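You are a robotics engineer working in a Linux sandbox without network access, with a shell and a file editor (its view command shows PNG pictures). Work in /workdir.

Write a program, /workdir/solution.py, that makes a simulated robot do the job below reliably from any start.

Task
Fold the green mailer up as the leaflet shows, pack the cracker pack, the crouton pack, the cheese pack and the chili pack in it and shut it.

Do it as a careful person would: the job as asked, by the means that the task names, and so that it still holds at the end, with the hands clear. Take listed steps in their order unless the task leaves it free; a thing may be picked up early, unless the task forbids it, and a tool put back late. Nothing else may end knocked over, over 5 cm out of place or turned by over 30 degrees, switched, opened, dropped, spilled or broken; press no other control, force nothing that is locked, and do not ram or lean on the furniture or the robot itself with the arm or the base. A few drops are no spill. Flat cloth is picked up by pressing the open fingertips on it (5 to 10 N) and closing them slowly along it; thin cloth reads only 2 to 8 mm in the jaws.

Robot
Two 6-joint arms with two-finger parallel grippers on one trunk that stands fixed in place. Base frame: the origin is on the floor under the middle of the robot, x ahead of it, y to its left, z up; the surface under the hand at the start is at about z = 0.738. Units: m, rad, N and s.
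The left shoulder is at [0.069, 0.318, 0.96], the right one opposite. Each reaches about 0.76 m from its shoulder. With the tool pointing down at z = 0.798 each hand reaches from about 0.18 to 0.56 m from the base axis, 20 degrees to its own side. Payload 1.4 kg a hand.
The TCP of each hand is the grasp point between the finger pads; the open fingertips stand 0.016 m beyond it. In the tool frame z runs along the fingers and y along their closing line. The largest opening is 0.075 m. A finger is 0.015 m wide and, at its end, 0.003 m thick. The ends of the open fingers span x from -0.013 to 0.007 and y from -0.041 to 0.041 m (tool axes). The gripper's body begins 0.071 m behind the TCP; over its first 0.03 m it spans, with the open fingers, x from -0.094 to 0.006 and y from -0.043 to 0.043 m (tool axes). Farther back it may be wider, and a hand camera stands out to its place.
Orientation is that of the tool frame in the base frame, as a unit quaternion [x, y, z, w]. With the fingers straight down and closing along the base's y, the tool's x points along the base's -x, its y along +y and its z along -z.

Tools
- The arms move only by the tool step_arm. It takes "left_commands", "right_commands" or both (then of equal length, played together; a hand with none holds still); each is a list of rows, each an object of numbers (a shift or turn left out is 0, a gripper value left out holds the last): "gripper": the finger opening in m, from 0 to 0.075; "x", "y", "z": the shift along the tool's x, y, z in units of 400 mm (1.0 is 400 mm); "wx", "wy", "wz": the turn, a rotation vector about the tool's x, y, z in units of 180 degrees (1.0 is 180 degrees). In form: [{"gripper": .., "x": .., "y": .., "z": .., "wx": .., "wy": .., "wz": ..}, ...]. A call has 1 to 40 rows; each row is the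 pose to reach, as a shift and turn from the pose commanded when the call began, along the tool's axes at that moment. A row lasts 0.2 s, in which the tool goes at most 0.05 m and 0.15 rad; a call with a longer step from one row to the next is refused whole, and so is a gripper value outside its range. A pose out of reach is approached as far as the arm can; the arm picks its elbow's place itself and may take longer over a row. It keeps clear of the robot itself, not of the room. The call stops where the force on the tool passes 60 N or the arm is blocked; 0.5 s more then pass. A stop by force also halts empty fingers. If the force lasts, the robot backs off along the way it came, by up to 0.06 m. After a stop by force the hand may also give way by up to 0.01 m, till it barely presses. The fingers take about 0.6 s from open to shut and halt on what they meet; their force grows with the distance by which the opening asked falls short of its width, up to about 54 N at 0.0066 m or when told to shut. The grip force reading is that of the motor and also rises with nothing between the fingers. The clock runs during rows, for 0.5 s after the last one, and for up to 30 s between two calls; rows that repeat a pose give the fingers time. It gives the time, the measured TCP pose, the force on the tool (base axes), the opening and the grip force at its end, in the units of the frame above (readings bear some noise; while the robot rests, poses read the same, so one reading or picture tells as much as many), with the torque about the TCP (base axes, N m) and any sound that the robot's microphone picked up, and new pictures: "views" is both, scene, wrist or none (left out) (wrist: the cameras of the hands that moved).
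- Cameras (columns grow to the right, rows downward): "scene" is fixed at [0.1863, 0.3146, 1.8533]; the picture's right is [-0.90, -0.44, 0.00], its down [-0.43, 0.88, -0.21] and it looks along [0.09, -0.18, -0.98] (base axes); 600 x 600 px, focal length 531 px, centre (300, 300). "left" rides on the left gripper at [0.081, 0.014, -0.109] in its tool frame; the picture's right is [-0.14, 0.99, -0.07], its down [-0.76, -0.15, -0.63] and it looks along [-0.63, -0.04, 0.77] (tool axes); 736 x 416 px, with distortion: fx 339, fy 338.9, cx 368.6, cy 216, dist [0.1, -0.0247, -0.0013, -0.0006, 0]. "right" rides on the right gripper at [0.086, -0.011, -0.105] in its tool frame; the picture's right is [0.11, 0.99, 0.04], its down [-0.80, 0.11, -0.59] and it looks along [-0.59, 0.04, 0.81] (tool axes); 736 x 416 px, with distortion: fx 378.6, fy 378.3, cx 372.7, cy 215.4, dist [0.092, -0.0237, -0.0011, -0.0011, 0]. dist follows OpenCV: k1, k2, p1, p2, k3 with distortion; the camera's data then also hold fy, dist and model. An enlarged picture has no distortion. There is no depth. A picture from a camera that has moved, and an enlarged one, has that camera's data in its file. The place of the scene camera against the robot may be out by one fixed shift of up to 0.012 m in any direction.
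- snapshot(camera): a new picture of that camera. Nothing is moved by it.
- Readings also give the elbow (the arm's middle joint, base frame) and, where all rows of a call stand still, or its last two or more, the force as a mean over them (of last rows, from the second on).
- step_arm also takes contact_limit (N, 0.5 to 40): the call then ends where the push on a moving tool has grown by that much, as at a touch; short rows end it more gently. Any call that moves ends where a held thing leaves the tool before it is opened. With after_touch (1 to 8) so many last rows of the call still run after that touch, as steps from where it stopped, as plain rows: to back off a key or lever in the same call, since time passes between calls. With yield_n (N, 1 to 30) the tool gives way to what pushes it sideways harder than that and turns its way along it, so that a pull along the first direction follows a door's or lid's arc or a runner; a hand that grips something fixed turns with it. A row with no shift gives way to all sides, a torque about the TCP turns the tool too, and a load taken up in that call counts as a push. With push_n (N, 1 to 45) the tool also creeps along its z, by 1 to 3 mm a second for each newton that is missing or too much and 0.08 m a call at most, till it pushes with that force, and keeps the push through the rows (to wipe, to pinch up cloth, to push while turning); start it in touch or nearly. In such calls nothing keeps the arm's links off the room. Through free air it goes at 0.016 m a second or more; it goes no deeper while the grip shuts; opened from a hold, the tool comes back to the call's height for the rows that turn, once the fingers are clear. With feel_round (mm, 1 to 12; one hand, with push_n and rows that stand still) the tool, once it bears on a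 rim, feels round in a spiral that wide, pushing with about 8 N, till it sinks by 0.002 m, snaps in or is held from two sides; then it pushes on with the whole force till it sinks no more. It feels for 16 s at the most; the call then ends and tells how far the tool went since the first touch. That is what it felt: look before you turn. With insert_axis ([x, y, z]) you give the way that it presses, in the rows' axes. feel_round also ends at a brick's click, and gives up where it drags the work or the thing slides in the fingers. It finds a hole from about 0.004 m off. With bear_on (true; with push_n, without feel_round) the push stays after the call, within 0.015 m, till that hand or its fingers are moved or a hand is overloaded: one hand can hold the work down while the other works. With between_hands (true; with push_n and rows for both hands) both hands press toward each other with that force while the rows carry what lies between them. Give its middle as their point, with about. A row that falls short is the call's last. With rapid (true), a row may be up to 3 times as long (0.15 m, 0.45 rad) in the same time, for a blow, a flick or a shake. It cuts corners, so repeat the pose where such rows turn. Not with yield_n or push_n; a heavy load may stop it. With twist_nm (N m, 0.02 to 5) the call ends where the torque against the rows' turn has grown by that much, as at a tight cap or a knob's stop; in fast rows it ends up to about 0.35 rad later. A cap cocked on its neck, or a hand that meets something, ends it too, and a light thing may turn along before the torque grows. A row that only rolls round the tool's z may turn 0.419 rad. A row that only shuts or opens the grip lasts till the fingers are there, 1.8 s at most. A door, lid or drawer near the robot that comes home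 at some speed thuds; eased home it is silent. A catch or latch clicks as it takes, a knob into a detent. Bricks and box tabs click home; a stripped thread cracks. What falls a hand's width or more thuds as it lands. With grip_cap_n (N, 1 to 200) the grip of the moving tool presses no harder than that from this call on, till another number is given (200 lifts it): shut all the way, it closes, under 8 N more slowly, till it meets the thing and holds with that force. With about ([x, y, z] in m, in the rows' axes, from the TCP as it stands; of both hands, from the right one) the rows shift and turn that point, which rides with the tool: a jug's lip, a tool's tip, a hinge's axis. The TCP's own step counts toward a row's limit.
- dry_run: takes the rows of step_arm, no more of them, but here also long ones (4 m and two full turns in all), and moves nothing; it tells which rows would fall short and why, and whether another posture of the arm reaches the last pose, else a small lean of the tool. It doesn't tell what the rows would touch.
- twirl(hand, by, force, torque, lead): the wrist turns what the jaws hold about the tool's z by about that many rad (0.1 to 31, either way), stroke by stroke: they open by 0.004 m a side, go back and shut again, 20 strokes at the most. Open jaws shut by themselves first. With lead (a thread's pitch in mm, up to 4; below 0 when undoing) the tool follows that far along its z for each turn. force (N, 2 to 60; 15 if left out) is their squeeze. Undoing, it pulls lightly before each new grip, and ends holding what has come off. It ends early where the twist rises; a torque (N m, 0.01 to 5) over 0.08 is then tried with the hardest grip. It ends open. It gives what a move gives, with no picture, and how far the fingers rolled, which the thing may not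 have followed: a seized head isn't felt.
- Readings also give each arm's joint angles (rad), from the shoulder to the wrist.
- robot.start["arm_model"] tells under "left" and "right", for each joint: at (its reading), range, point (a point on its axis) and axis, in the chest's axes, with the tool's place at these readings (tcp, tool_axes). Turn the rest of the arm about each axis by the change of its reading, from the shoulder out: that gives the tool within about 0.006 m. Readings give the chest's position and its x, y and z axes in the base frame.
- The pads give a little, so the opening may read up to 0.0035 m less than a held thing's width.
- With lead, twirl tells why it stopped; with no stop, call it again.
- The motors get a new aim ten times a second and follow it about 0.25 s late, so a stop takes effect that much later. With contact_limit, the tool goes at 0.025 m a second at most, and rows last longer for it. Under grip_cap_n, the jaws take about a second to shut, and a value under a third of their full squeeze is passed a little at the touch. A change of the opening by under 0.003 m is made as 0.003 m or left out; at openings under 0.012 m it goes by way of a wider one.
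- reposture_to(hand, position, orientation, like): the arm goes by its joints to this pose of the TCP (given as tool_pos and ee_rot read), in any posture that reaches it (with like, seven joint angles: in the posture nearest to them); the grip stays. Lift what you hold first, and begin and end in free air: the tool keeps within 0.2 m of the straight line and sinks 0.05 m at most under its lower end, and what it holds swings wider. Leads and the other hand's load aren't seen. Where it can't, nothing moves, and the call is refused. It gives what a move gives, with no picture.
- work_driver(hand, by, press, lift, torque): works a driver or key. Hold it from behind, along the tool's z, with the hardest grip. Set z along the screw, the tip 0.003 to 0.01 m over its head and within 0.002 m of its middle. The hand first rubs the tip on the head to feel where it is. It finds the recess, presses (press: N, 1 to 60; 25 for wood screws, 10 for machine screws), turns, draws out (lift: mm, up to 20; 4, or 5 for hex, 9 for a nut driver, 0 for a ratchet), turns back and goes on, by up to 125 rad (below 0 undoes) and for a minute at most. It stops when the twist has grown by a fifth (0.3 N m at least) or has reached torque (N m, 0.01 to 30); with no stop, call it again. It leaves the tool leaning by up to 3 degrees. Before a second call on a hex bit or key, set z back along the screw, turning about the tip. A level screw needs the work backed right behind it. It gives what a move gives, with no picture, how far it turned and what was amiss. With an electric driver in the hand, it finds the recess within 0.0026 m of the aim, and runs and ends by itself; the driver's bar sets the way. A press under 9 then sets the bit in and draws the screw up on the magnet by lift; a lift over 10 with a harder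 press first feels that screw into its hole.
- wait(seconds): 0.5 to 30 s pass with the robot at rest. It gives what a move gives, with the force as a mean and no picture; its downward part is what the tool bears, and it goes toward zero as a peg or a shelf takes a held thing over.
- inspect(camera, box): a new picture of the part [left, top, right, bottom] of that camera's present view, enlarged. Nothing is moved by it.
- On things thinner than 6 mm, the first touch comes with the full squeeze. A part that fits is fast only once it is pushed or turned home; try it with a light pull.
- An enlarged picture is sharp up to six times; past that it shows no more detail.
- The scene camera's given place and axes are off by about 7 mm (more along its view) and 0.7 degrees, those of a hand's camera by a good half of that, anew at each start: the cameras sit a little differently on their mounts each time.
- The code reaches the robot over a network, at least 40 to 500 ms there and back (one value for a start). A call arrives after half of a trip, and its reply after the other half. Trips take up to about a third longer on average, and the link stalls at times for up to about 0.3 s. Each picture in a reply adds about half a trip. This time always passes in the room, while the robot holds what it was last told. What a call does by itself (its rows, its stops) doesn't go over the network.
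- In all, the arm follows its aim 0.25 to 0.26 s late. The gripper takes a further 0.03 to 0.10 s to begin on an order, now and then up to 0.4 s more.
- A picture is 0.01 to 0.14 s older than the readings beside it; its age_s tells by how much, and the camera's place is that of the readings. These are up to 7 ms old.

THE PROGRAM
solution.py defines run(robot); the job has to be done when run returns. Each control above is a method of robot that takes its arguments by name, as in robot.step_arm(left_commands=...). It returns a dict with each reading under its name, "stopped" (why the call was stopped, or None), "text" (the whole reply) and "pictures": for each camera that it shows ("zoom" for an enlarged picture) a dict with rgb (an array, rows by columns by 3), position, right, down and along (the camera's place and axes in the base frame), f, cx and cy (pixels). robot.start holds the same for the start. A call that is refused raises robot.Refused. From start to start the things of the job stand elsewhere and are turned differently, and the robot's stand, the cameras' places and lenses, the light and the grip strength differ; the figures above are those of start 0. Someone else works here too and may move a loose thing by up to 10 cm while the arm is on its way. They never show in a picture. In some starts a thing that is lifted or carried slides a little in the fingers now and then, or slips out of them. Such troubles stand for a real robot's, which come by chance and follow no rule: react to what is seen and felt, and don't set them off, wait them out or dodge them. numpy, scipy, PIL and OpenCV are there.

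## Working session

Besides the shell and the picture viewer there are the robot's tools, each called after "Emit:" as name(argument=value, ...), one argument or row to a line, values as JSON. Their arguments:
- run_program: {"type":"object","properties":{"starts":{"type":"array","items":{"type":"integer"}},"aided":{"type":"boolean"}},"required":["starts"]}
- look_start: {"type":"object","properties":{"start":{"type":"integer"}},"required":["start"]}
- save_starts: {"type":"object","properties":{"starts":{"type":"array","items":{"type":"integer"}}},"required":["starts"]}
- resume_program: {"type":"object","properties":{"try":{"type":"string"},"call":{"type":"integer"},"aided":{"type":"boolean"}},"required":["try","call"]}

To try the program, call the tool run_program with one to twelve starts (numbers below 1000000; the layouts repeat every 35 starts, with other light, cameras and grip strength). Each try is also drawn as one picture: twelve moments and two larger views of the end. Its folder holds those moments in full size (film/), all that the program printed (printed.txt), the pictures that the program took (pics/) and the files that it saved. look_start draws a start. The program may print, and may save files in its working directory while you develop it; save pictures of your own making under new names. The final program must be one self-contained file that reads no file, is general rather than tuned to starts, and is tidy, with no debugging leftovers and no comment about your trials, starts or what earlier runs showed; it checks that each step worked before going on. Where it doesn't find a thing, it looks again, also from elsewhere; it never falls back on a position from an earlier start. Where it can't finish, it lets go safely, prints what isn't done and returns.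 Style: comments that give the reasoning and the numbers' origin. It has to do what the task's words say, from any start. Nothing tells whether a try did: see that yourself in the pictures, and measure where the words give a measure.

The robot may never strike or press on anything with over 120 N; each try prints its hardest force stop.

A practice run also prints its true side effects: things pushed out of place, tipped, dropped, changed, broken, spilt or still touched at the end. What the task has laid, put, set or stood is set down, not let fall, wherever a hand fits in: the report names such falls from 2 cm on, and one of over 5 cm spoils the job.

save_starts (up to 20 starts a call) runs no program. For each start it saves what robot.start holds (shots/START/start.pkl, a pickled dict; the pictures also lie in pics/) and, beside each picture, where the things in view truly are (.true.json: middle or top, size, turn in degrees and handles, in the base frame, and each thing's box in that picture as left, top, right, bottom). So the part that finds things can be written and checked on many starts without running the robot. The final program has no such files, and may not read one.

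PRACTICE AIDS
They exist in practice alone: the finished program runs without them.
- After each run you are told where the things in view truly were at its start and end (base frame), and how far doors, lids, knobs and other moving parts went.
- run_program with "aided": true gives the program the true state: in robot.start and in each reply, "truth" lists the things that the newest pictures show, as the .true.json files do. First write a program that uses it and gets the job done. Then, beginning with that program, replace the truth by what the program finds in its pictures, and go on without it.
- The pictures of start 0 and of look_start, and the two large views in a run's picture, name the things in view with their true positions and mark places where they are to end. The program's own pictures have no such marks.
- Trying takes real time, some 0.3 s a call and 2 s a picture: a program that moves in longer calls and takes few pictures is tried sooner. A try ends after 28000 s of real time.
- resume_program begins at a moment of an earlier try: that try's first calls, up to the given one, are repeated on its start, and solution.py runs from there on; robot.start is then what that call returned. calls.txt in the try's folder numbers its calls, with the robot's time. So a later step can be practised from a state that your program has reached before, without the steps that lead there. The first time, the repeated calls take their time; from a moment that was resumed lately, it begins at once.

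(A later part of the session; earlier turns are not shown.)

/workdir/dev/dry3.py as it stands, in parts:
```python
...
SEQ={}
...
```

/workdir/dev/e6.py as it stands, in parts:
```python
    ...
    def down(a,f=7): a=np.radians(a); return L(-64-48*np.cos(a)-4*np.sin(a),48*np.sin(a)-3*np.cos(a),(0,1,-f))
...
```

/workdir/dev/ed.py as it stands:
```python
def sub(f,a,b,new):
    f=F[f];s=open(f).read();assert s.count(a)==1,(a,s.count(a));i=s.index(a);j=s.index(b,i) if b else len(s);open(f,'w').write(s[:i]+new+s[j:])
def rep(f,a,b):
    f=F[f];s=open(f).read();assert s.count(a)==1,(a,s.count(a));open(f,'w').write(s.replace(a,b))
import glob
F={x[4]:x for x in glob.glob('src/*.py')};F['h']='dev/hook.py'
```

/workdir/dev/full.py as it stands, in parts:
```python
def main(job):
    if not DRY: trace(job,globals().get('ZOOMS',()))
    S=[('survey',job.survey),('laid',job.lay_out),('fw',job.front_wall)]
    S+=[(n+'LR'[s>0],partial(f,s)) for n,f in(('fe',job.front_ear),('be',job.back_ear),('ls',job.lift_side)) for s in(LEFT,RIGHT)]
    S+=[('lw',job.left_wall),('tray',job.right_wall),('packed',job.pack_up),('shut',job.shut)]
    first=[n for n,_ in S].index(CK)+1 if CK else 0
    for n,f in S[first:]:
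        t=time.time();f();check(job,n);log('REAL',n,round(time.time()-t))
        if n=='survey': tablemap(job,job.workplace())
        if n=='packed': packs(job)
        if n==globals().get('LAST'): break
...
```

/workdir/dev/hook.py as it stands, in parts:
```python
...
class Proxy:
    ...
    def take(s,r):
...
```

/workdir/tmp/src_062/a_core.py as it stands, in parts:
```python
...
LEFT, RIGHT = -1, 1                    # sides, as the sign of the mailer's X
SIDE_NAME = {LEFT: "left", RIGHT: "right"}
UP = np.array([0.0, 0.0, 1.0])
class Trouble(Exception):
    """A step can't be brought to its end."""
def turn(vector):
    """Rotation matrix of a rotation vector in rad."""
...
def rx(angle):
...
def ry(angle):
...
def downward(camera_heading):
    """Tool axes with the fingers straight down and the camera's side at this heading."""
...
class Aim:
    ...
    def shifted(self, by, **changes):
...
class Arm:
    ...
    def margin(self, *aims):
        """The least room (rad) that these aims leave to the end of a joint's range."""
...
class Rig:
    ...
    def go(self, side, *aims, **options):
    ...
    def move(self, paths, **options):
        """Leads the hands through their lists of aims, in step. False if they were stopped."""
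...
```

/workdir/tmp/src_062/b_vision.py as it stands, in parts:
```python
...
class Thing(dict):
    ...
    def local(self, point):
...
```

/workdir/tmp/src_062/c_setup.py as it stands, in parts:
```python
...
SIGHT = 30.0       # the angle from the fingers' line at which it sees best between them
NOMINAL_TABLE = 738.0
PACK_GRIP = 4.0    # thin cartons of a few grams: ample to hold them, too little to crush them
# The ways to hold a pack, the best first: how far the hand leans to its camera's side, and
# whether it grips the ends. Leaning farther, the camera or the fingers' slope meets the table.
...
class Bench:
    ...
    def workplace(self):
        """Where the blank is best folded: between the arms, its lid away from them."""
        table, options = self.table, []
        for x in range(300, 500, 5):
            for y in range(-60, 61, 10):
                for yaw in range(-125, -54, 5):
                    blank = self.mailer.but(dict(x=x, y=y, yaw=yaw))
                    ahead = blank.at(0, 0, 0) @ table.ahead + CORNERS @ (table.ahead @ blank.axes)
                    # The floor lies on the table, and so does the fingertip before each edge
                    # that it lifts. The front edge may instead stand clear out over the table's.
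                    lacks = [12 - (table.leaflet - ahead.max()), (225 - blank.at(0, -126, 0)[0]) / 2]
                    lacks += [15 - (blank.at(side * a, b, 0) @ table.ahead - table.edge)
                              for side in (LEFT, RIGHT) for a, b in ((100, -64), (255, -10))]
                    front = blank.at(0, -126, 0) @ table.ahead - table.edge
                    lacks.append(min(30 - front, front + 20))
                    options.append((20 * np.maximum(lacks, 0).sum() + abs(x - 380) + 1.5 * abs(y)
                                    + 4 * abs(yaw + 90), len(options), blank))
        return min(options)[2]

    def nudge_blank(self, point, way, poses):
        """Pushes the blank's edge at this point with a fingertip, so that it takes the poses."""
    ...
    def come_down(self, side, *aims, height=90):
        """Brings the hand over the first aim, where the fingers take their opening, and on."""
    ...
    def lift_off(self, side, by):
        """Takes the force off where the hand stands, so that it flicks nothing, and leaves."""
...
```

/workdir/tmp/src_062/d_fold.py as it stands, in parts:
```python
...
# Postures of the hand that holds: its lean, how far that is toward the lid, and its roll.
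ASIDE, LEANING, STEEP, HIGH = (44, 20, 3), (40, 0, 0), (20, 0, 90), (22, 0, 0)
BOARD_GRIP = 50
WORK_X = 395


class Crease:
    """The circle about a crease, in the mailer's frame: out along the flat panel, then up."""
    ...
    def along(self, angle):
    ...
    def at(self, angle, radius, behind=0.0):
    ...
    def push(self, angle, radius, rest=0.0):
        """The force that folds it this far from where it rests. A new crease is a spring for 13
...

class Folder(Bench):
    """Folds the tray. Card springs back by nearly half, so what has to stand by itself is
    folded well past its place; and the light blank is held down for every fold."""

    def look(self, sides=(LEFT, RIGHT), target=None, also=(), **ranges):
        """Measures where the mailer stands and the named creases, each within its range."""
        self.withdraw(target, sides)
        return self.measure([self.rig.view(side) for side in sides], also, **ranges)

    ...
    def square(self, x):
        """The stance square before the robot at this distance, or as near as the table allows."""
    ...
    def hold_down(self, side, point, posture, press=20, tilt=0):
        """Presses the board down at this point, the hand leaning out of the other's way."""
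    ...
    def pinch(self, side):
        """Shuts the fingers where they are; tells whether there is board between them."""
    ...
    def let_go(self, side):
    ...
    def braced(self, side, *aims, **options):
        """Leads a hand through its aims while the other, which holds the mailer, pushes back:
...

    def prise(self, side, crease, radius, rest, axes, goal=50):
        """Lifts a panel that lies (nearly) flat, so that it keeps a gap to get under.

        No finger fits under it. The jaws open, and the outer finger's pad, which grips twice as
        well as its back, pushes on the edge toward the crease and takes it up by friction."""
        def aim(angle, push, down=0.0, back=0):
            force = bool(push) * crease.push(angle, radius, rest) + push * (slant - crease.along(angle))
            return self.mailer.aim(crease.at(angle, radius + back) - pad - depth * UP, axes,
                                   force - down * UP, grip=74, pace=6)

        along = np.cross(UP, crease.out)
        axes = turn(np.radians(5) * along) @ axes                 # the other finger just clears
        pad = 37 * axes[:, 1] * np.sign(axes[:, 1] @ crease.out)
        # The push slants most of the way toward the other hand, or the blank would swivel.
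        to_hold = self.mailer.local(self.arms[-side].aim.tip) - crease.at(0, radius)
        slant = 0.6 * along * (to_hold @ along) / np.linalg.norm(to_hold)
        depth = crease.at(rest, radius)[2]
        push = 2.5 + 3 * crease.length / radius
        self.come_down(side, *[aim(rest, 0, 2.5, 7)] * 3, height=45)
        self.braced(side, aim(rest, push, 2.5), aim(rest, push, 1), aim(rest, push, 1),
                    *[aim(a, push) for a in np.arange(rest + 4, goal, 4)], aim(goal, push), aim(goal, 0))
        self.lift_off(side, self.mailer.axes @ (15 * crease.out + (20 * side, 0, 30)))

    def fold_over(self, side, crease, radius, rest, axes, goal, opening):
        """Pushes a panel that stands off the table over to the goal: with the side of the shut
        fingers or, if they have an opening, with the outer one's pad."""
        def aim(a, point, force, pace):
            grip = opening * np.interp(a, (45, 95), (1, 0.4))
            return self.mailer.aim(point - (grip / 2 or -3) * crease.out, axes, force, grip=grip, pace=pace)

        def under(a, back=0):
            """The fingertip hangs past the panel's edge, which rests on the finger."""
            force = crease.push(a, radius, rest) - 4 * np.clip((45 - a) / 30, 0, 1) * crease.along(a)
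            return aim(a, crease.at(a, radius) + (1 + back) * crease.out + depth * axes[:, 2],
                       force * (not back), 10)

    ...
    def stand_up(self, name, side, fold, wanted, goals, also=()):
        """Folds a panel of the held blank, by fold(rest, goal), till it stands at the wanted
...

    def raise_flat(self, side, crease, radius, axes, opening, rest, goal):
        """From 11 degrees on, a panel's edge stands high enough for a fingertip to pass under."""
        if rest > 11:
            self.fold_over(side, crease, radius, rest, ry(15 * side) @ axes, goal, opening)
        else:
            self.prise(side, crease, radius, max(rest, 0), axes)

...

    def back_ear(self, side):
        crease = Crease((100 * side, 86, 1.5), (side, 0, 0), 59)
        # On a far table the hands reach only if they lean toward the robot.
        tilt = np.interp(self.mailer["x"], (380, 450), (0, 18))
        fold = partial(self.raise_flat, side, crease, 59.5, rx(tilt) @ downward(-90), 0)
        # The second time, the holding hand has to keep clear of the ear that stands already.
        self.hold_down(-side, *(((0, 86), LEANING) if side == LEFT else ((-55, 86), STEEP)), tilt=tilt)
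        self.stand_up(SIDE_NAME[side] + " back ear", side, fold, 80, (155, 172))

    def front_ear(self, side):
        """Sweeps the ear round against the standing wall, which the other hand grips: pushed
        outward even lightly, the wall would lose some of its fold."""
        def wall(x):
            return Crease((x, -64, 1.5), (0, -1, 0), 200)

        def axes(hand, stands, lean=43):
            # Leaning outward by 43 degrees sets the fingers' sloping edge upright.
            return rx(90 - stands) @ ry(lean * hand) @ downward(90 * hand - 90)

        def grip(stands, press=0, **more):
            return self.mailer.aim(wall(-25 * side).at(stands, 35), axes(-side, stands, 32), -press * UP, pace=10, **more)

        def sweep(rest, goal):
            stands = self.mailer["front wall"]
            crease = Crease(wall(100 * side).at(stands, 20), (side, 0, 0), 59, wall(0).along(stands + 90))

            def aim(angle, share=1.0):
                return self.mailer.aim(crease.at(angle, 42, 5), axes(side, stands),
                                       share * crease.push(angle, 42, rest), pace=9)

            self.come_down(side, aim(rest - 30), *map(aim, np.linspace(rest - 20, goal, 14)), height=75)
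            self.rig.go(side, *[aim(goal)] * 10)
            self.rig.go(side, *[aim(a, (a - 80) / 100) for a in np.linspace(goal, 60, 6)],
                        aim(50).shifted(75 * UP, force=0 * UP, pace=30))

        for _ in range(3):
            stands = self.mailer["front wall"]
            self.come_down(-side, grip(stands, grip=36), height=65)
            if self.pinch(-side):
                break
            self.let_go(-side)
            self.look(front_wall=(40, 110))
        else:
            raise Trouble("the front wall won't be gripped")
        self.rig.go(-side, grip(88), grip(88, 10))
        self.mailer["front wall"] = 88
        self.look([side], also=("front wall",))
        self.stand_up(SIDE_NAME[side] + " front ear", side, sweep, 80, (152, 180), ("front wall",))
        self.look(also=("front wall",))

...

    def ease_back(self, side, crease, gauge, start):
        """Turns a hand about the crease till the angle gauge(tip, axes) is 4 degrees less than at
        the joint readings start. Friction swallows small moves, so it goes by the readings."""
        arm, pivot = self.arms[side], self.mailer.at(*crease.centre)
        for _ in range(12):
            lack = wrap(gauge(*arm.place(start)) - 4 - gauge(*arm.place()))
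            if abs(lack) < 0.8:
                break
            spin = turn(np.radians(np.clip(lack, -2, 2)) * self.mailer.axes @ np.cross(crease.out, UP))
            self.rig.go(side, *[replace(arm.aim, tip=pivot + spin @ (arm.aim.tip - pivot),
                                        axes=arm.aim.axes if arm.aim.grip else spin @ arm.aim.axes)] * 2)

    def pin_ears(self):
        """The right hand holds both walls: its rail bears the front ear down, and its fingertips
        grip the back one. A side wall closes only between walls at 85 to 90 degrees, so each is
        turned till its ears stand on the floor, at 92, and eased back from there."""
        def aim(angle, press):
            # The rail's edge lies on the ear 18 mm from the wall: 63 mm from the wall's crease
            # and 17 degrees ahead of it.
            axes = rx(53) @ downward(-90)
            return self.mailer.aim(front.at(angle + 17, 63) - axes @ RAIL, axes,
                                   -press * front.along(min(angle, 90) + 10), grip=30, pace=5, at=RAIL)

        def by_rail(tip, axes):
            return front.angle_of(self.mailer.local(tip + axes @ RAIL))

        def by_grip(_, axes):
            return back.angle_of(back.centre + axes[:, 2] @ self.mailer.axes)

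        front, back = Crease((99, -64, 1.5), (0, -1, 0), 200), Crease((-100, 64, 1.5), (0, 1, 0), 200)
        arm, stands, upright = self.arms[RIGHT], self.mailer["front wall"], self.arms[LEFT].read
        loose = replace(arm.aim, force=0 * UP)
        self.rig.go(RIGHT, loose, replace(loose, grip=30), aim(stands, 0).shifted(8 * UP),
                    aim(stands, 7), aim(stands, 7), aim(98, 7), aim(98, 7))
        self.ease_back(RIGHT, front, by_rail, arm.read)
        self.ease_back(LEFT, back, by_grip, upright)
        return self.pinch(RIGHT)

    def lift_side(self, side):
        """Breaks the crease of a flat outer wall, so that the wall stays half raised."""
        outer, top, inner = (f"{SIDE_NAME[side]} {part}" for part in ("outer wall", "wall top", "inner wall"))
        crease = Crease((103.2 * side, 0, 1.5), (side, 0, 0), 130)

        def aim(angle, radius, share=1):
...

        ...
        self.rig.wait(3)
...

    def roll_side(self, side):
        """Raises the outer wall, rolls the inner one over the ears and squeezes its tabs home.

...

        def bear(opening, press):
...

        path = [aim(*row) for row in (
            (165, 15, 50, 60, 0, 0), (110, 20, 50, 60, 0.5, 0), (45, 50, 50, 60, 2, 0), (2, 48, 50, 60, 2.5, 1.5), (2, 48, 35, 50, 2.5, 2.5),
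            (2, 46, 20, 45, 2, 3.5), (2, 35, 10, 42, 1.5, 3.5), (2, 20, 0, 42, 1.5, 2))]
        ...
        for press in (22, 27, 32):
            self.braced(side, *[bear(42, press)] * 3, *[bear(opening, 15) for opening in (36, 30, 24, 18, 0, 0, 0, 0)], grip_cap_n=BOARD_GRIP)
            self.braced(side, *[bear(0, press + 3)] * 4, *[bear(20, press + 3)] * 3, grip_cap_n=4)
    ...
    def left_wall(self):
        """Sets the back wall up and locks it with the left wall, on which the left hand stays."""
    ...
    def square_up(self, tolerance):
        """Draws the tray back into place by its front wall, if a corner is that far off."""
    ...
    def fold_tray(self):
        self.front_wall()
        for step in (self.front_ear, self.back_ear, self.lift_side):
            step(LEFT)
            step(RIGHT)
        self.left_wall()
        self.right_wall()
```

```bash
cd /workdir && grep -n -A8 'def front_wall' tmp/src_060/d_fold.py | cut -c1-150; grep -n '^ASIDE' tmp/src_060/d_fold.py; python3 - <<'E'
exec(open('dev/ed.py').read())
sub('d','    def prise(','    def fold_over(','''    def grip(self, side, aim_at, **ranges):
        """Grips a standing panel at aim_at(); after a miss, it measures the mailer anew."""
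        for _ in range(3):
            self.come_down(side, replace(aim_at(), grip=36, pace=10), height=65)
            if self.pinch(side):
                return
            self.let_go(side)
            self.look([side], **ranges)
        raise Trouble("the mailer won't be gripped")

    def prise(self, side, crease, radius, rest, axes):
        """Lifts a panel that lies (nearly) flat, so that it keeps a gap to get under.

        No finger fits under it. The jaws open, and the outer finger's pad, which grips twice as
        well as its back, pushes on the edge toward the crease and takes it up by friction."""
        def aim(angle, push=6.0, down=0.0, back=0):
            force = bool(push) * crease.push(angle, radius, rest) - push * crease.along(angle)
            return self.mailer.aim(crease.at(angle, radius + back) - pad - depth * UP, axes,
                                   force - down * UP, grip=74, pace=6)

        axes = turn(np.radians(5) * np.cross(UP, crease.out)) @ axes   # the other finger clears
        pad = 37 * axes[:, 1] * np.sign(axes[:, 1] @ crease.out)
        depth = crease.at(rest, radius)[2]
        self.come_down(side, *[aim(rest, 0, 2.5, 7)] * 3, height=45)
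        self.braced(side, *[aim(rest, down=down) for down in (2.5, 1, 1)],
                    *map(aim, np.arange(rest + 4, 50, 4)), aim(50), aim(50, 0))
        self.lift_off(side, self.mailer.axes @ (35 * crease.out + 30 * UP))

    def tip_up(self, side, crease, angle):
        """Starts a crease that is too stiff to be prised. The other hand holds the panel down,
        and this one, which grips the mailer, tips all the rest up about the crease."""
        def aim(tilt, share=0):
            spin = turn(np.radians(tilt) * self.mailer.axes @ np.cross(crease.out, UP))
            return replace(level, tip=pivot + spin @ (level.tip - pivot), axes=spin @ level.axes,
                           force=self.mailer.axes @ crease.push(tilt, lever) * share)

        level, pivot = self.arms[side].aim, self.mailer.at(*crease.centre)
        lever = (self.mailer.local(level.tip) - crease.centre) @ crease.out
        rest = 0.6 * (angle - 12)
        self.rig.go(side, *[aim(tilt, 1) for tilt in np.linspace(0, angle, 8)], *[aim(angle, 1)] * 4,
                    aim((angle + rest) / 2, 0.5), aim(rest + 3))
        self.lift_off(-side, self.mailer.axes @ (40 * -side, 0, 110))
        self.rig.go(side, *map(aim, np.linspace(rest, 0, 4)))
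        for hand in (-side, side):
            self.let_go(hand)

''')
sub('d','    def raise_flat(','    def front_ear(','''    def back_ear(self, side):
        def fold(rest, goal):
            # From 11 degrees on, its edge stands high enough for a fingertip to pass under.
            if rest > 11:
                self.fold_over(side, crease, 59.5, ry(15 * side) @ axes, 0, rest, goal)
            else:
                self.prise(side, crease, 59.5, max(rest, 0), axes)

        crease = Crease((100 * side, 86, 1.5), (side, 0, 0), 59)
        # On a far table the hands reach only if they lean toward the robot.
        tilt = np.interp(self.mailer["x"], (380, 450), (0, 18))
        axes = rx(tilt) @ downward(-90)
        # The second time, the holding hand has to keep clear of the ear that stands already.
        self.hold_down(-side, *(((0, 86), LEANING) if side == LEFT else ((-55, 86), STEEP)), tilt=tilt)
        self.stand_up(SIDE_NAME[side] + " back ear", side, fold, 80, (155, 172))

    def ear_aim(self, side, angle, lean, press=0, **more):
        """The grip on a back ear with the back wall at this angle, leaning toward the robot."""
        # The grip's middle is 56 mm from the crease, 52 degrees ahead of the wall.
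        crease = Crease((100 * side, 64, 1.5), (0, 1, 0), 200)
        axes = rx(lean) @ downward(-90)
        tip = crease.at(angle + 52, 56) + axes @ (4, 0, 12)
        return self.mailer.aim(tip, axes, -press * UP, pace=7, **more)

    def ear_lean(self, angle):
        """The least lean at which both hands reach, and keep their sloping side off the lid."""
        for lean in np.arange(max(angle - 56, -15), 28, 3):
            if all(arm.margin(self.ear_aim(side, angle, lean).shifted(up * UP)) > 0.1
                   for side, arm in self.arms.items() for up in (0, 65)):
                break
        return lean

    def wall_aim(self, side, angle=None, press=0):
        """The grip on the front wall at this angle, or as it stands, the hand leaning outward."""
        angle = angle or self.mailer["front wall"]
        axes = rx(90 - angle) @ ry(32 * side) @ downward(90 * side - 90)
        return self.mailer.aim(front_crease(25 * side).at(angle, 35), axes, -press * UP, pace=10)

    def grip_wall(self, side, press):
        """Holds the front wall upright: pushed outward even lightly, it would lose some fold."""
        self.grip(side, partial(self.wall_aim, side), front_wall=(40, 110))
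        self.rig.go(side, self.wall_aim(side, 88), self.wall_aim(side, 88, press))

    def start_crease(self, name, side, crease, spot, take_hold):
        """Tips the mailer up by the hand on this side till the panel stays 16 degrees raised."""
        for angle in (52, 60, 60):
            self.hold_down(-side, spot, STEEP, 22)
            take_hold()
            self.tip_up(side, crease, angle)
            self.look(**{name: (0, 50)})
            if self.mailer[name] > 16:
                return
        raise Trouble(f"the {name} won't come off the table")

    def front_wall(self):
        self.start_crease("front wall", LEFT, Crease((0, -64, 1.5), (0, 1, 0), 200), (10, -80),
                          partial(self.grip, LEFT, lambda: self.ear_aim(LEFT, 0, self.ear_lean(0))))
        # With the jaws open, the hand stays 40 mm farther from the robot's chest.
        fold = partial(self.fold_over, LEFT, front_crease(-40), 62.4, ry(-25) @ downward(180), 74)
        self.hold_down(RIGHT, *HOLD, 24)
        # Past 137 degrees its ears would meet the flat side walls.
        self.stand_up("front wall", LEFT, fold, 75, (135, 137))

''')
sub('d','    def front_ear(','    def ease_back(','''    def front_ear(self, side):
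        """Sweeps the ear round against the standing wall, which the other hand grips."""
        def sweep(rest, goal):
            def aim(angle, share=1.0):
                return self.mailer.aim(crease.at(angle, 42, 5), axes,
                                       share * crease.push(angle, 42, rest), pace=9)

            stands, wall = self.mailer["front wall"], front_crease(100 * side)
            crease = Crease(wall.at(stands, 20), (side, 0, 0), 59, wall.along(stands + 90))
            # Leaning outward by 43 degrees sets the fingers' sloping edge upright.
            axes = rx(90 - stands) @ ry(43 * side) @ downward(90 * side - 90)
            self.come_down(side, aim(rest - 30), *map(aim, np.linspace(rest - 20, goal, 14)), height=75)
            self.rig.go(side, *[aim(goal)] * 10)
            self.rig.go(side, *[aim(a, (a - 80) / 100) for a in np.linspace(goal, 60, 6)],
                        aim(50).shifted(75 * UP, force=0 * UP, pace=30))

        self.grip_wall(-side, 10)
        self.mailer["front wall"] = 88
        self.look([side], also=("front wall",))
        self.stand_up(SIDE_NAME[side] + " front ear", side, sweep, 80, (152, 180), ("front wall",))
        self.look(also=("front wall",))

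    def lift_side(self, side):
        self.start_crease(SIDE_NAME[side] + " outer wall", -side,
                          Crease((103.2 * side, 0, 1.5), (-side, 0, 0), 130), (125 * side, 30),
                          partial(self.grip_wall, -side, 0))

    def back_wall(self):
        """Both hands turn the back wall up by its ears, and the right one stays to hold it: with
        its ears in, this wall can't be folded past upright. False if an ear escaped them."""
        angle = start = min(self.mailer["back wall"], 80)
        while angle < 86:
            # A stroke turns the hands to a lean of 38 degrees, midway between front ears and lid.
            lean = self.ear_lean(angle)
            for side, arm in self.arms.items():
                ready = self.ear_aim(side, angle, lean, grip=30)
                if angle == start:
                    self.come_down(side, ready, height=45)
                else:
                    loose = replace(arm.aim, force=0 * UP)
                    self.rig.go(side, loose, replace(loose, grip=30), ready, ready)
                if not self.pinch(side):
                    return False
                self.rig.go(side, self.ear_aim(side, angle, lean, 4))
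            turns = np.linspace(0, min(38 - lean, 88 - angle), 6)
            if angle > 30:      # once the lid is off the table, they draw the mailer straight
                self.mailer.update(self.square(WORK_X))
            self.rig.move({side: [self.ear_aim(side, angle + a, lean + a, 4) for a in turns]
                           for side in self.arms})
            angle, lean = angle + turns[-1], lean + turns[-1]
        # In a light grip the ears can turn, so they come down on the floor and don't tip it.
        for press, cap in ((6, 12), (4, BOARD_GRIP)):
            self.rig.move({side: [self.ear_aim(side, 91, lean + 93 - angle, press)] * 4
                           for side in self.arms}, grip_cap_n=cap)
        pinned = self.pin_ears()
        self.let_go(LEFT)
        self.look([LEFT], back_wall=(40, 95), front_wall=(70, 95))
        return pinned and self.mailer["back wall"] > 70

''')
s=open(F['d']).read()
i=s.index('    def lift_side(self, side):\n        """Breaks');j=s.index('    def roll_side(')
open(F['d'],'w').write(s[:i]+s[j:])
rep('d','def fold_over(self, side, crease, radius, rest, axes, goal, opening):','def fold_over(self, side, crease, radius, axes, opening, rest, goal):')
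rep('d','''            force = crease.push(a, radius, rest) - 4 * np.clip((45 - a) / 30, 0, 1) * crease.along(a)
''','''            against = np.interp(a, (35, 65), (2 + crease.length / radius, 0)) * (rest < 45)
            force = crease.push(a, radius, rest) - against * crease.along(a)
''')
rep('d','''"""The fingertip hangs past the panel's edge, which rests on the finger."""''','''"""The fingertip hangs past the edge, and pushes against it while it could slip."""''')
rep('d','''class Folder(Bench):''','''def front_crease(x):
    return Crease((x, -64, 1.5), (0, -1, 0), 200)


class Folder(Bench):''')
rep('d','front, back = Crease((99, -64, 1.5), (0, -1, 0), 200), ','front, back = front_crease(99), ')
rep('d','''        self.front_wall()
        for step in (self.front_ear, self.back_ear, self.lift_side):
''','''        self.back_ear(LEFT)
        self.back_ear(RIGHT)
        self.front_wall()
        for step in (self.front_ear, self.lift_side):
''')
rep('d','(165, 15, 50, 60, 0, 0), (110, 20, 50, 60, 0.5, 0)','(165, 14, 50, 60, 0, 0), (112, 15, 50, 60, 0.5, 0)')
rep('d','''*[bear(opening, 15) for opening in (36, 30, 24, 18, 0, 0, 0, 0)], grip_cap_n''','''*[bear(opening, 15) for opening in (36, 30, 24, 18, 0, 0, 0, 0)], *[bear(0, 4)] * 3, grip_cap_n''')
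rep('d','BOARD_GRIP = 50\n','BOARD_GRIP = 50\nHOLD = ((10, 5), (30, 0, 0))\n')
s=open('dev/full.py').read()
s=s.replace("""('laid',job.lay_out),('fw',job.front_wall)]""","""('laid',job.lay_out),('beL',partial(job.back_ear,LEFT)),('beR',partial(job.back_ear,RIGHT)),('fw',job.front_wall)]""").replace("('be',job.back_ear),","")
open('dev/full.py','w').write(s)
E
python3 dev/dry3.py "
for x,yaw in ((340,-90),(450,-90),(380,-75),(380,-105)):
    print('==',x,yaw);SEQ.update({'front wall':[22,80],'left outer wall':[22],'right outer wall':[22]})
    new(x,0,yaw,left_back_ear=90,right_back_ear=90).front_wall()
    job.mailer.update({'left front ear':88,'right front ear':88});print('ls');job.lift_side(LEFT);job.lift_side(RIGHT)
" | cut -c1-170
```

```text
143:    def front_wall(self):
144-        # Past 135 degrees its ears would meet the flat side walls; there it is kept, and creeps.
145-        fold = partial(self.raise_flat, LEFT, Crease((-25, -64, 1.5), (0, -1, 0), 200), 62.4, downward(180), 24)
146-        self.hold_down(RIGHT, 18, 30, LOW, 32)
147-        self.stand_up("front wall", LEFT, fold, 77, (135, 137))
148-
149-    def back_ear(self, side):
150-        fold = partial(self.raise_flat, side, Crease((100 * side, 90, 1.5), (side, 0, 0), 59), 59.5, downward(-90), 0)
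151-        self.hold_down(-side, *((0, 90) if side == LEFT else (-55, 90, STEEP)))     # clear of the left ear, once that stands
== 340 -90
   tip_up  ARMS 8@7 qa 
   lift_off MARGIN -0.08 ('l', 2, 3)  
   come_down   r rail~right back ear 11@0
   come_down   r rail~right back ear 9@0
   come_down  ARMS 20@4 qa l finger~front wall 9@2
   fold_over  ARMS 22@0 qa 
   fold_over  ARMS 24@0 qa 
   lift_off   r rail~right back ear 9@0
ls
   grip_wall   r finger~front wall 1@0
   tip_up MARGIN -0.34 ('r', 7, 3) ARMS -14@7 qc r finger~front wall 1@0
   lift_off  ARMS 10@0 qc 
   tip_up  ARMS 27@0 qa r finger~front wall 1@3
   lift_off   r finger~front wall 1@0
   grip_wall   l finger~front wall 1@0
   tip_up MARGIN -0.34 ('l', 7, 3) ARMS -14@7 qc l finger~front wall 1@0
   lift_off  ARMS 11@0 qc 
   tip_up  ARMS 27@0 qa l finger~front wall 1@3
   lift_off   l finger~front wall 1@0
== 450 -90
   tip_up  ARMS 12@12 qa 
   lift_off  ARMS 28@1 qc 
   lift_off MARGIN -0.09 ('l', 2, 2)  
   come_down   r rail~right back ear 11@0
   come_down   r rail~right back ear 9@0
   come_down  ARMS 20@4 qa l finger~front wall 9@2
   fold_over  ARMS 22@0 qa 
   fold_over  ARMS 24@0 qa 
   lift_off   r rail~right back ear 9@0
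ls
   grip_wall   r finger~front wall 1@0
   tip_up MARGIN -0.29 ('r', 7, 3) ARMS -14@7 qc r finger~front wall 1@0
   lift_off  ARMS 1@0 qc 
   tip_up  ARMS 28@0 qa r finger~front wall 1@3
   lift_off   r finger~front wall 1@0
   grip_wall   l finger~front wall 1@0
   tip_up MARGIN -0.29 ('l', 7, 3) ARMS -13@5 qc l finger~front wall 1@0
   lift_off  ARMS 2@0 qc 
   tip_up  ARMS 27@0 qa l finger~front wall 1@3
   lift_off   l finger~front wall 1@0
== 380 -75
   tip_up  ARMS 19@7 qa l BODY 29@7
   come_down   r rail~right back ear 11@0
   come_down   r rail~right back ear 9@0
   come_down  ARMS 20@4 qa l finger~front wall 9@2
   fold_over  ARMS 22@0 qa 
   fold_over  ARMS 24@0 qa 
   lift_off   r rail~right back ear 9@0
ls
   grip_wall   r finger~front wall 1@0
   tip_up MARGIN -0.01 ('r', 7, 3) ARMS -13@12 qc r finger~front wall 1@0
   lift_off  ARMS 14@0 qc 
   tip_up  ARMS 29@0 qa r finger~front wall 1@3
   lift_off   r finger~front wall 1@0
   grip_wall   l finger~front wall 1@0
   tip_up MARGIN -0.34 ('l', 7, 3) ARMS -14@5 qc l finger~front wall 1@0
   lift_off  ARMS -5@0 qc 
   tip_up  ARMS 26@0 qa l finger~front wall 1@3
   lift_off MARGIN 0.06 ('r', 2, 3)  
   lift_off   l finger~front wall 1@0
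== 380 -105
   tip_up  ARMS 5@7 qa 
   lift_off MARGIN -0.09 ('l', 2, 2)  
   come_down   r rail~right back ear 11@0
   come_down   r rail~right back ear 9@0
   come_down  ARMS 20@4 qa l finger~front wall 9@2
   fold_over  ARMS 22@0 qa 
   fold_over  ARMS 24@0 qa 
   lift_off   r rail~right back ear 9@0
ls
   grip_wall   r finger~front wall 1@0
   tip_up MARGIN -0.34 ('r', 7, 3) ARMS -15@7 qc r finger~front wall 1@0
   lift_off  ARMS -5@0 qc 
   tip_up  ARMS 26@0 qa r finger~front wall 1@3
   lift_off MARGIN 0.06 ('l', 2, 3)  
   lift_off   r finger~front wall 1@0
   grip_wall   l finger~front wall 1@0
   tip_up MARGIN -0.01 ('l', 7, 3) ARMS -13@6 qc l finger~front wall 1@0
   lift_off  ARMS 14@0 qc 
   tip_up  ARMS 29@0 qa l finger~front wall 1@3
   lift_off   l finger~front wall 1@0
```

```bash
cd /workdir && python3 - <<'E'
exec(open('dev/ed.py').read())
sub('d','    def wall_aim(','    def start_crease(','''    def grip_wall(self, side, out, lean, press):
        """Holds the front wall upright: pushed outward even lightly, it would lose some fold."""
        def aim(angle=None, down=0):
            angle = angle or self.mailer["front wall"]
            axes = rx(90 - angle) @ ry(lean * side) @ downward(90 * side - 90)
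            return self.mailer.aim(front_crease(out * side).at(angle, 37), axes, -down * UP, pace=10)

        self.grip(side, aim, front_wall=(40, 110))
        self.rig.go(side, aim(88), aim(88, press))

''')
rep('d','self.grip_wall(-side, 10)','self.grip_wall(-side, 25, 32, 10)')
rep('d','partial(self.grip_wall, -side, 0)','partial(self.grip_wall, -side, 48, 48, 0)')
rep('d','self.hold_down(-side, spot, STEEP, 22)','self.hold_down(-side, spot, OUTWARD, 20)')
rep('d','ASIDE, LEANING, STEEP, HIGH = (44, 20, 3), (40, 0, 0), (20, 0, 90), (22, 0, 0)','LEANING, STEEP, OUTWARD = (40, 0, 0), (20, 0, 90), (37, 0, 90)')
rep('d','(10, -80),','(25, -80),')
rep('d','for up in (0, 65))','for up in (0, 110))')
rep('d','(52, 60, 60)','(50, 56, 56)')
rep('d','self.mailer.axes @ (40 * -side, 0, 110)','self.mailer.axes @ (70 * -side, 0, 70)')
E
grep -n 'HIGH\|ASIDE\|LEANING\|STEEP' src/[ef]*.py; python3 dev/dry3.py "
for x,yaw in ((340,-90),(450,-90),(380,-75),(380,-105)):
    print('==',x,yaw);SEQ.update({'front wall':[22,80],'left outer wall':[22],'right outer wall':[22]})
    new(x,0,yaw,left_back_ear=90,right_back_ear=90).front_wall()
    job.mailer.update({'left front ear':88,'right front ear':88});print('ls');job.lift_side(LEFT);job.lift_side(RIGHT)
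" | sed -E 's/. finger~front wall [0-9]@[0-9]//' | grep -vE 'come_down +r rail|ARMS 2[0-9].*qa *$|^ +[a-z_]+ *$' | cut -c1-170
```

```text
== 340 -90
   come_down   r BODY 26@2
   lift_off   r BODY 35@0
   lift_off   r rail~right back ear 9@0
ls
   tip_up  ARMS 2@7 qc 
   come_down   l cam~left inner wall 9@0
   come_down   l cam~left inner wall 1@0
   grip_wall   ; l cam~left inner wall 1@0
   tip_up  ARMS 4@7 qc ; l cam~left inner wall 1@0
   tip_up   ; l cam~left inner wall 1@3
   lift_off   ; l cam~left inner wall 1@0
== 450 -90
   lift_off   r rail~right back ear 9@0
ls
   tip_up MARGIN 0.00 ('r', 7, 3) ARMS 6@7 qc 
   come_down   l cam~left inner wall 9@0
   come_down   l cam~left inner wall 1@0
   grip_wall   ; l cam~left inner wall 1@0
   tip_up MARGIN 0.00 ('l', 7, 3) ARMS 4@7 qc ; l cam~left inner wall 1@0
   tip_up   ; l cam~left inner wall 1@3
   lift_off   ; l cam~left inner wall 1@0
== 380 -75
   tip_up   l BODY 35@7
   lift_off   r rail~right back ear 9@0
ls
   tip_up  ARMS 16@7 qc 
   come_down   l cam~left inner wall 9@0
   come_down   l cam~left inner wall 3@0
   grip_wall   ; l cam~left inner wall 1@0
   tip_up  ARMS -9@7 qc ; l cam~left inner wall 1@0
   tip_up   ; l cam~left inner wall 1@3
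   lift_off   ; l cam~left inner wall 1@0
== 380 -105
   come_down   r BODY 18@2
   lift_off   r BODY 28@0
   lift_off   r rail~right back ear 9@0
ls
   tip_up  ARMS -11@7 qc 
   come_down   l cam~left inner wall 10@0
   come_down   l cam~left inner wall 1@0
   grip_wall   ; l cam~left inner wall 1@0
   tip_up  ARMS 19@7 qc ; l cam~left inner wall 1@0
   tip_up   ; l cam~left inner wall 1@3
   lift_off   ; l cam~left inner wall 1@0
```

```bash
cd /workdir && python3 - <<'E'
exec(open('dev/ed.py').read())
rep('d','partial(self.grip_wall, -side, 48, 48, 0)','partial(self.grip_wall, -side, 50, 40, 0), 45')
sub('d','    def start_crease(','        # With the jaws open','''    def start_crease(self, name, side, crease, hold, take, angle):
        """Tips the mailer up by the hand on this side till the panel stays raised. It keeps 0.6
        of what it is folded past 12 degrees; half of it will do, less 3 for the soft arm."""
        for more in (0, 6, 10):
            self.hold_down(-side, *hold)
            take()
            self.tip_up(side, crease, angle + more)
            self.look(**{name: (0, 50)})
            if self.mailer[name] > (angle - 12) / 2 - 4:
                return
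        raise Trouble(f"the {name} won't come off the table")

    def front_wall(self):
        self.start_crease("front wall", LEFT, Crease((0, -64, 1.5), (0, 1, 0), 200), ((25, -80), OUTWARD),
                          partial(self.grip, LEFT, lambda: self.ear_aim(LEFT, 0, self.ear_lean(0))), 54)
''')
rep('d','(-side, 0, 0), 130), (125 * side, 30),','(-side, 0, 0), 130), ((128 * side, 36), OUTWARD, 20, 18),')
rep('d','HOLD = ((10, 5), (30, 0, 0))\n','')
rep('d','self.hold_down(RIGHT, *HOLD, 24)','self.hold_down(RIGHT, (8, 5), HIGH, 24)')
rep('d','LEANING, STEEP, OUTWARD = (40, 0, 0),','LEANING, HIGH, STEEP, OUTWARD = (40, 0, 0), (29, 0, 0),')
E
python3 dev/dry3.py "
for x,yaw in ((340,-90),(450,-90),(380,-75),(380,-105)):
    print('==',x,yaw);SEQ.update({'front wall':[22,80],'left outer wall':[5,22],'right outer wall':[5,22]})
    new(x,0,yaw,left_back_ear=90,right_back_ear=90).front_wall()
    job.mailer.update({'left front ear':88,'right front ear':88});print('ls');job.lift_side(LEFT);job.lift_side(RIGHT)
" | sed -E 's/. finger~front wall [0-9]@[0-9]//' | grep -vE 'r rail~right back ear|ARMS 2[0-9].*q. *$|^ +[a-z_]+ *$' | cut -c1-170
```

```text
== 340 -90
   come_down   r BODY 26@2
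   tip_up   l cam~chest 10@7
   lift_off   r BODY 35@0
   come_down  ARMS 18@4 qa 
   fold_over  ARMS 19@0 qa 
ls
   tip_up  ARMS 3@7 qc 
   tip_up MARGIN 0.07 ('r', 7, 3) ARMS -11@7 qc 
   tip_up  ARMS 1@7 qc 
   tip_up MARGIN 0.07 ('l', 7, 3) ARMS -13@7 qc 
== 450 -90
   come_down  ARMS 18@4 qa 
   fold_over  ARMS 19@0 qa 
ls
   tip_up MARGIN -0.23 ('r', 7, 3) ARMS -5@7 qc 
   tip_up MARGIN -0.23 ('l', 7, 3) ARMS -5@7 qc 
== 380 -75
   tip_up   l BODY 26@7
   come_down  ARMS 18@4 qa 
   fold_over  ARMS 19@0 qa 
ls
   tip_up  ARMS 2@7 qc 
   tip_up  ARMS -8@7 qc 
   tip_up MARGIN -0.27 ('l', 7, 3) ARMS -14@7 qc 
== 380 -105
   come_down   r BODY 18@2
   lift_off   r BODY 28@0
   come_down  ARMS 18@4 qa 
   fold_over  ARMS 19@0 qa 
ls
   tip_up  ARMS -12@7 qc 
   tip_up MARGIN -0.27 ('r', 7, 3) ARMS -14@7 qc 
   tip_up  ARMS -3@7 qc 
```

```bash
cd /workdir && python3 - <<'E'
exec(open('dev/ed.py').read())
rep('d','((128 * side, 36), OUTWARD, 20, 18)','((130 * side, 20), LOW, 18)')
rep('d','LEANING, HIGH, STEEP, OUTWARD = ','LOW, LEANING, HIGH, STEEP, OUTWARD = (50, 0, 0), ')
E
python3 dev/dry3.py "
for x,yaw in ((340,-90),(450,-90),(380,-75),(380,-105)):
    print('==',x,yaw);SEQ.update({'left outer wall':[5,22],'right outer wall':[5,22]})
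    new(x,0,yaw,left_back_ear=90,right_back_ear=90,front_wall=78)
    job.mailer.update({'left front ear':88,'right front ear':88});job.lift_side(LEFT);job.lift_side(RIGHT)
    print('fe');SEQ.update({'left front ear':[88],'right front ear':[88]});new(x,0,yaw,left_back_ear=90,right_back_ear=90,front_wall=78);job.front_ear(LEFT);job.front_ear(RIGHT)
" | sed -E 's/. finger~front wall [0-9]@[0-9]//' | grep -vE 'ARMS 2[0-9].*q. *$|^ +[a-z_]+ *$|finger~(left|right) front ear' | cut -c1-170
```

```text
== 340 -90
   come_down   l finger~left outer wall 10@0
   tip_up MARGIN 0.07 ('r', 7, 3)  
   lift_off   l finger~left outer wall 10@0
   come_down   r finger~right outer wall 10@0
   tip_up MARGIN 0.07 ('l', 7, 3)  
   lift_off   r finger~right outer wall 10@0
fe
== 450 -90
   tip_up MARGIN 0.02 ('r', 7, 3)  
   come_down   l finger~left outer wall 10@0
   tip_up MARGIN -0.23 ('r', 7, 3)  
   lift_off   l finger~left outer wall 10@0
   tip_up MARGIN 0.02 ('l', 7, 3)  
   come_down   r finger~right outer wall 10@0
   lift_off   r finger~right outer wall 10@0
fe
== 380 -75
   come_down   l finger~left outer wall 10@0
   lift_off   l finger~left outer wall 10@0
   lift_off MARGIN -0.14 ('r', 2, 3)  
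   come_down   r finger~right outer wall 10@0
   tip_up MARGIN -0.27 ('l', 7, 3) ARMS 0@7 qc 
   lift_off   r finger~right outer wall 10@0
   lift_off MARGIN -0.14 ('r', 2, 3)  
fe
   come_down   l BODY 30@0
== 380 -105
   lift_off MARGIN -0.14 ('l', 2, 3)  
   come_down   l finger~left outer wall 10@0
   tip_up MARGIN -0.27 ('r', 7, 3) ARMS 0@7 qc 
   lift_off   l finger~left outer wall 10@0
   lift_off MARGIN -0.14 ('l', 2, 3)  
   come_down   r finger~right outer wall 10@0
   lift_off   r finger~right outer wall 10@0
fe
   come_down   r BODY 30@0
```

```bash
cd /workdir && grep -h '^table' runs/062_start{3,5}/log.txt | cut -c1-60; python3 - <<'E'
exec(open('dev/ed.py').read())
rep('d','(380, 450), (0, 18))','(380, 500), (0, 31))')
rep('d','''        rest = 0.6 * (angle - 12)
''','''        while angle > 35 and self.arms[side].margin(aim(angle, 1)) < 0:
            angle -= 2
        rest = 0.6 * (angle - 12)
''')
rep('d','for more in (0, 6, 10):','for more in (0, 4, 7):')
sub('d','        for step in (self.front_ear, self.lift_side):','        self.left_wall()','''        self.front_ear(LEFT)
        self.front_ear(RIGHT)
        self.lift_side(LEFT)
        self.lift_side(RIGHT)
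''')
rep('d','''    def lift_side(self, side):
''','''    def lift_side(self, side):
        self.square_up(35)
''')
sub('c','''                    # The floor lies on the table, and so''','        return min(options)[2]\n\n    def nudge','''                    # The blank keeps off the leaflet, a hand fits between it and the chest, and
                    # the walls lie on the table where they are held down.
                    lacks = [12 - (table.leaflet - ahead.max()), (210 - blank.at(0, -126, 0)[0]) / 2]
                    lacks += [table.edge - blank.at(side * a, b, 0) @ table.ahead
                              for side in (LEFT, RIGHT) for a, b in ((0, -122), (100, -80), (235, 0))]
                    options.append((20 * np.maximum(lacks, 0).sum() + abs(x - WORK_X) + 1.5 * abs(y)
                                    + 6 * abs(yaw + 90), len(options), blank))
''')
rep('d','WORK_X = 395\n','')
rep('c','NOMINAL_TABLE = 738.0\n','NOMINAL_TABLE = 738.0\nWORK_X = 395       # of the middle of the floor: there the arms have most room for every fold\n')
rep('c','range(300, 500, 5)','range(300, 530, 5)')
E
python3 dev/dry3.py "
for x,yaw in ((490,-90),(470,-105),(470,-75)):
    print('==',x,yaw);SEQ.update({'left back ear':[12,90],'right back ear':[12,90],'front wall':[22,80],'left front ear':[88],'right front ear':[88]})
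    new(x,0,yaw).back_ear(LEFT);job.back_ear(RIGHT);print('fw');job.front_wall();print('fe');job.front_ear(LEFT);job.front_ear(RIGHT)
" | grep -E 'MARGIN|ARMS [-0-9]@|ARMS -|==|^f' | cut -c1-70
```

```text
table yaw 12 edge 310 leaflet 806 goal 420 0 -90 packs [arra
table yaw -25 edge 215 leaflet 678 goal 350 0 -100 packs [ar
== 490 -90
fw
fe
== 470 -105
fw
fe
== 470 -75
fw
   come_down MARGIN -0.09 ('r', 0, 2)  
   lift_off MARGIN -0.09 ('r', 2, 2)  
fe
```

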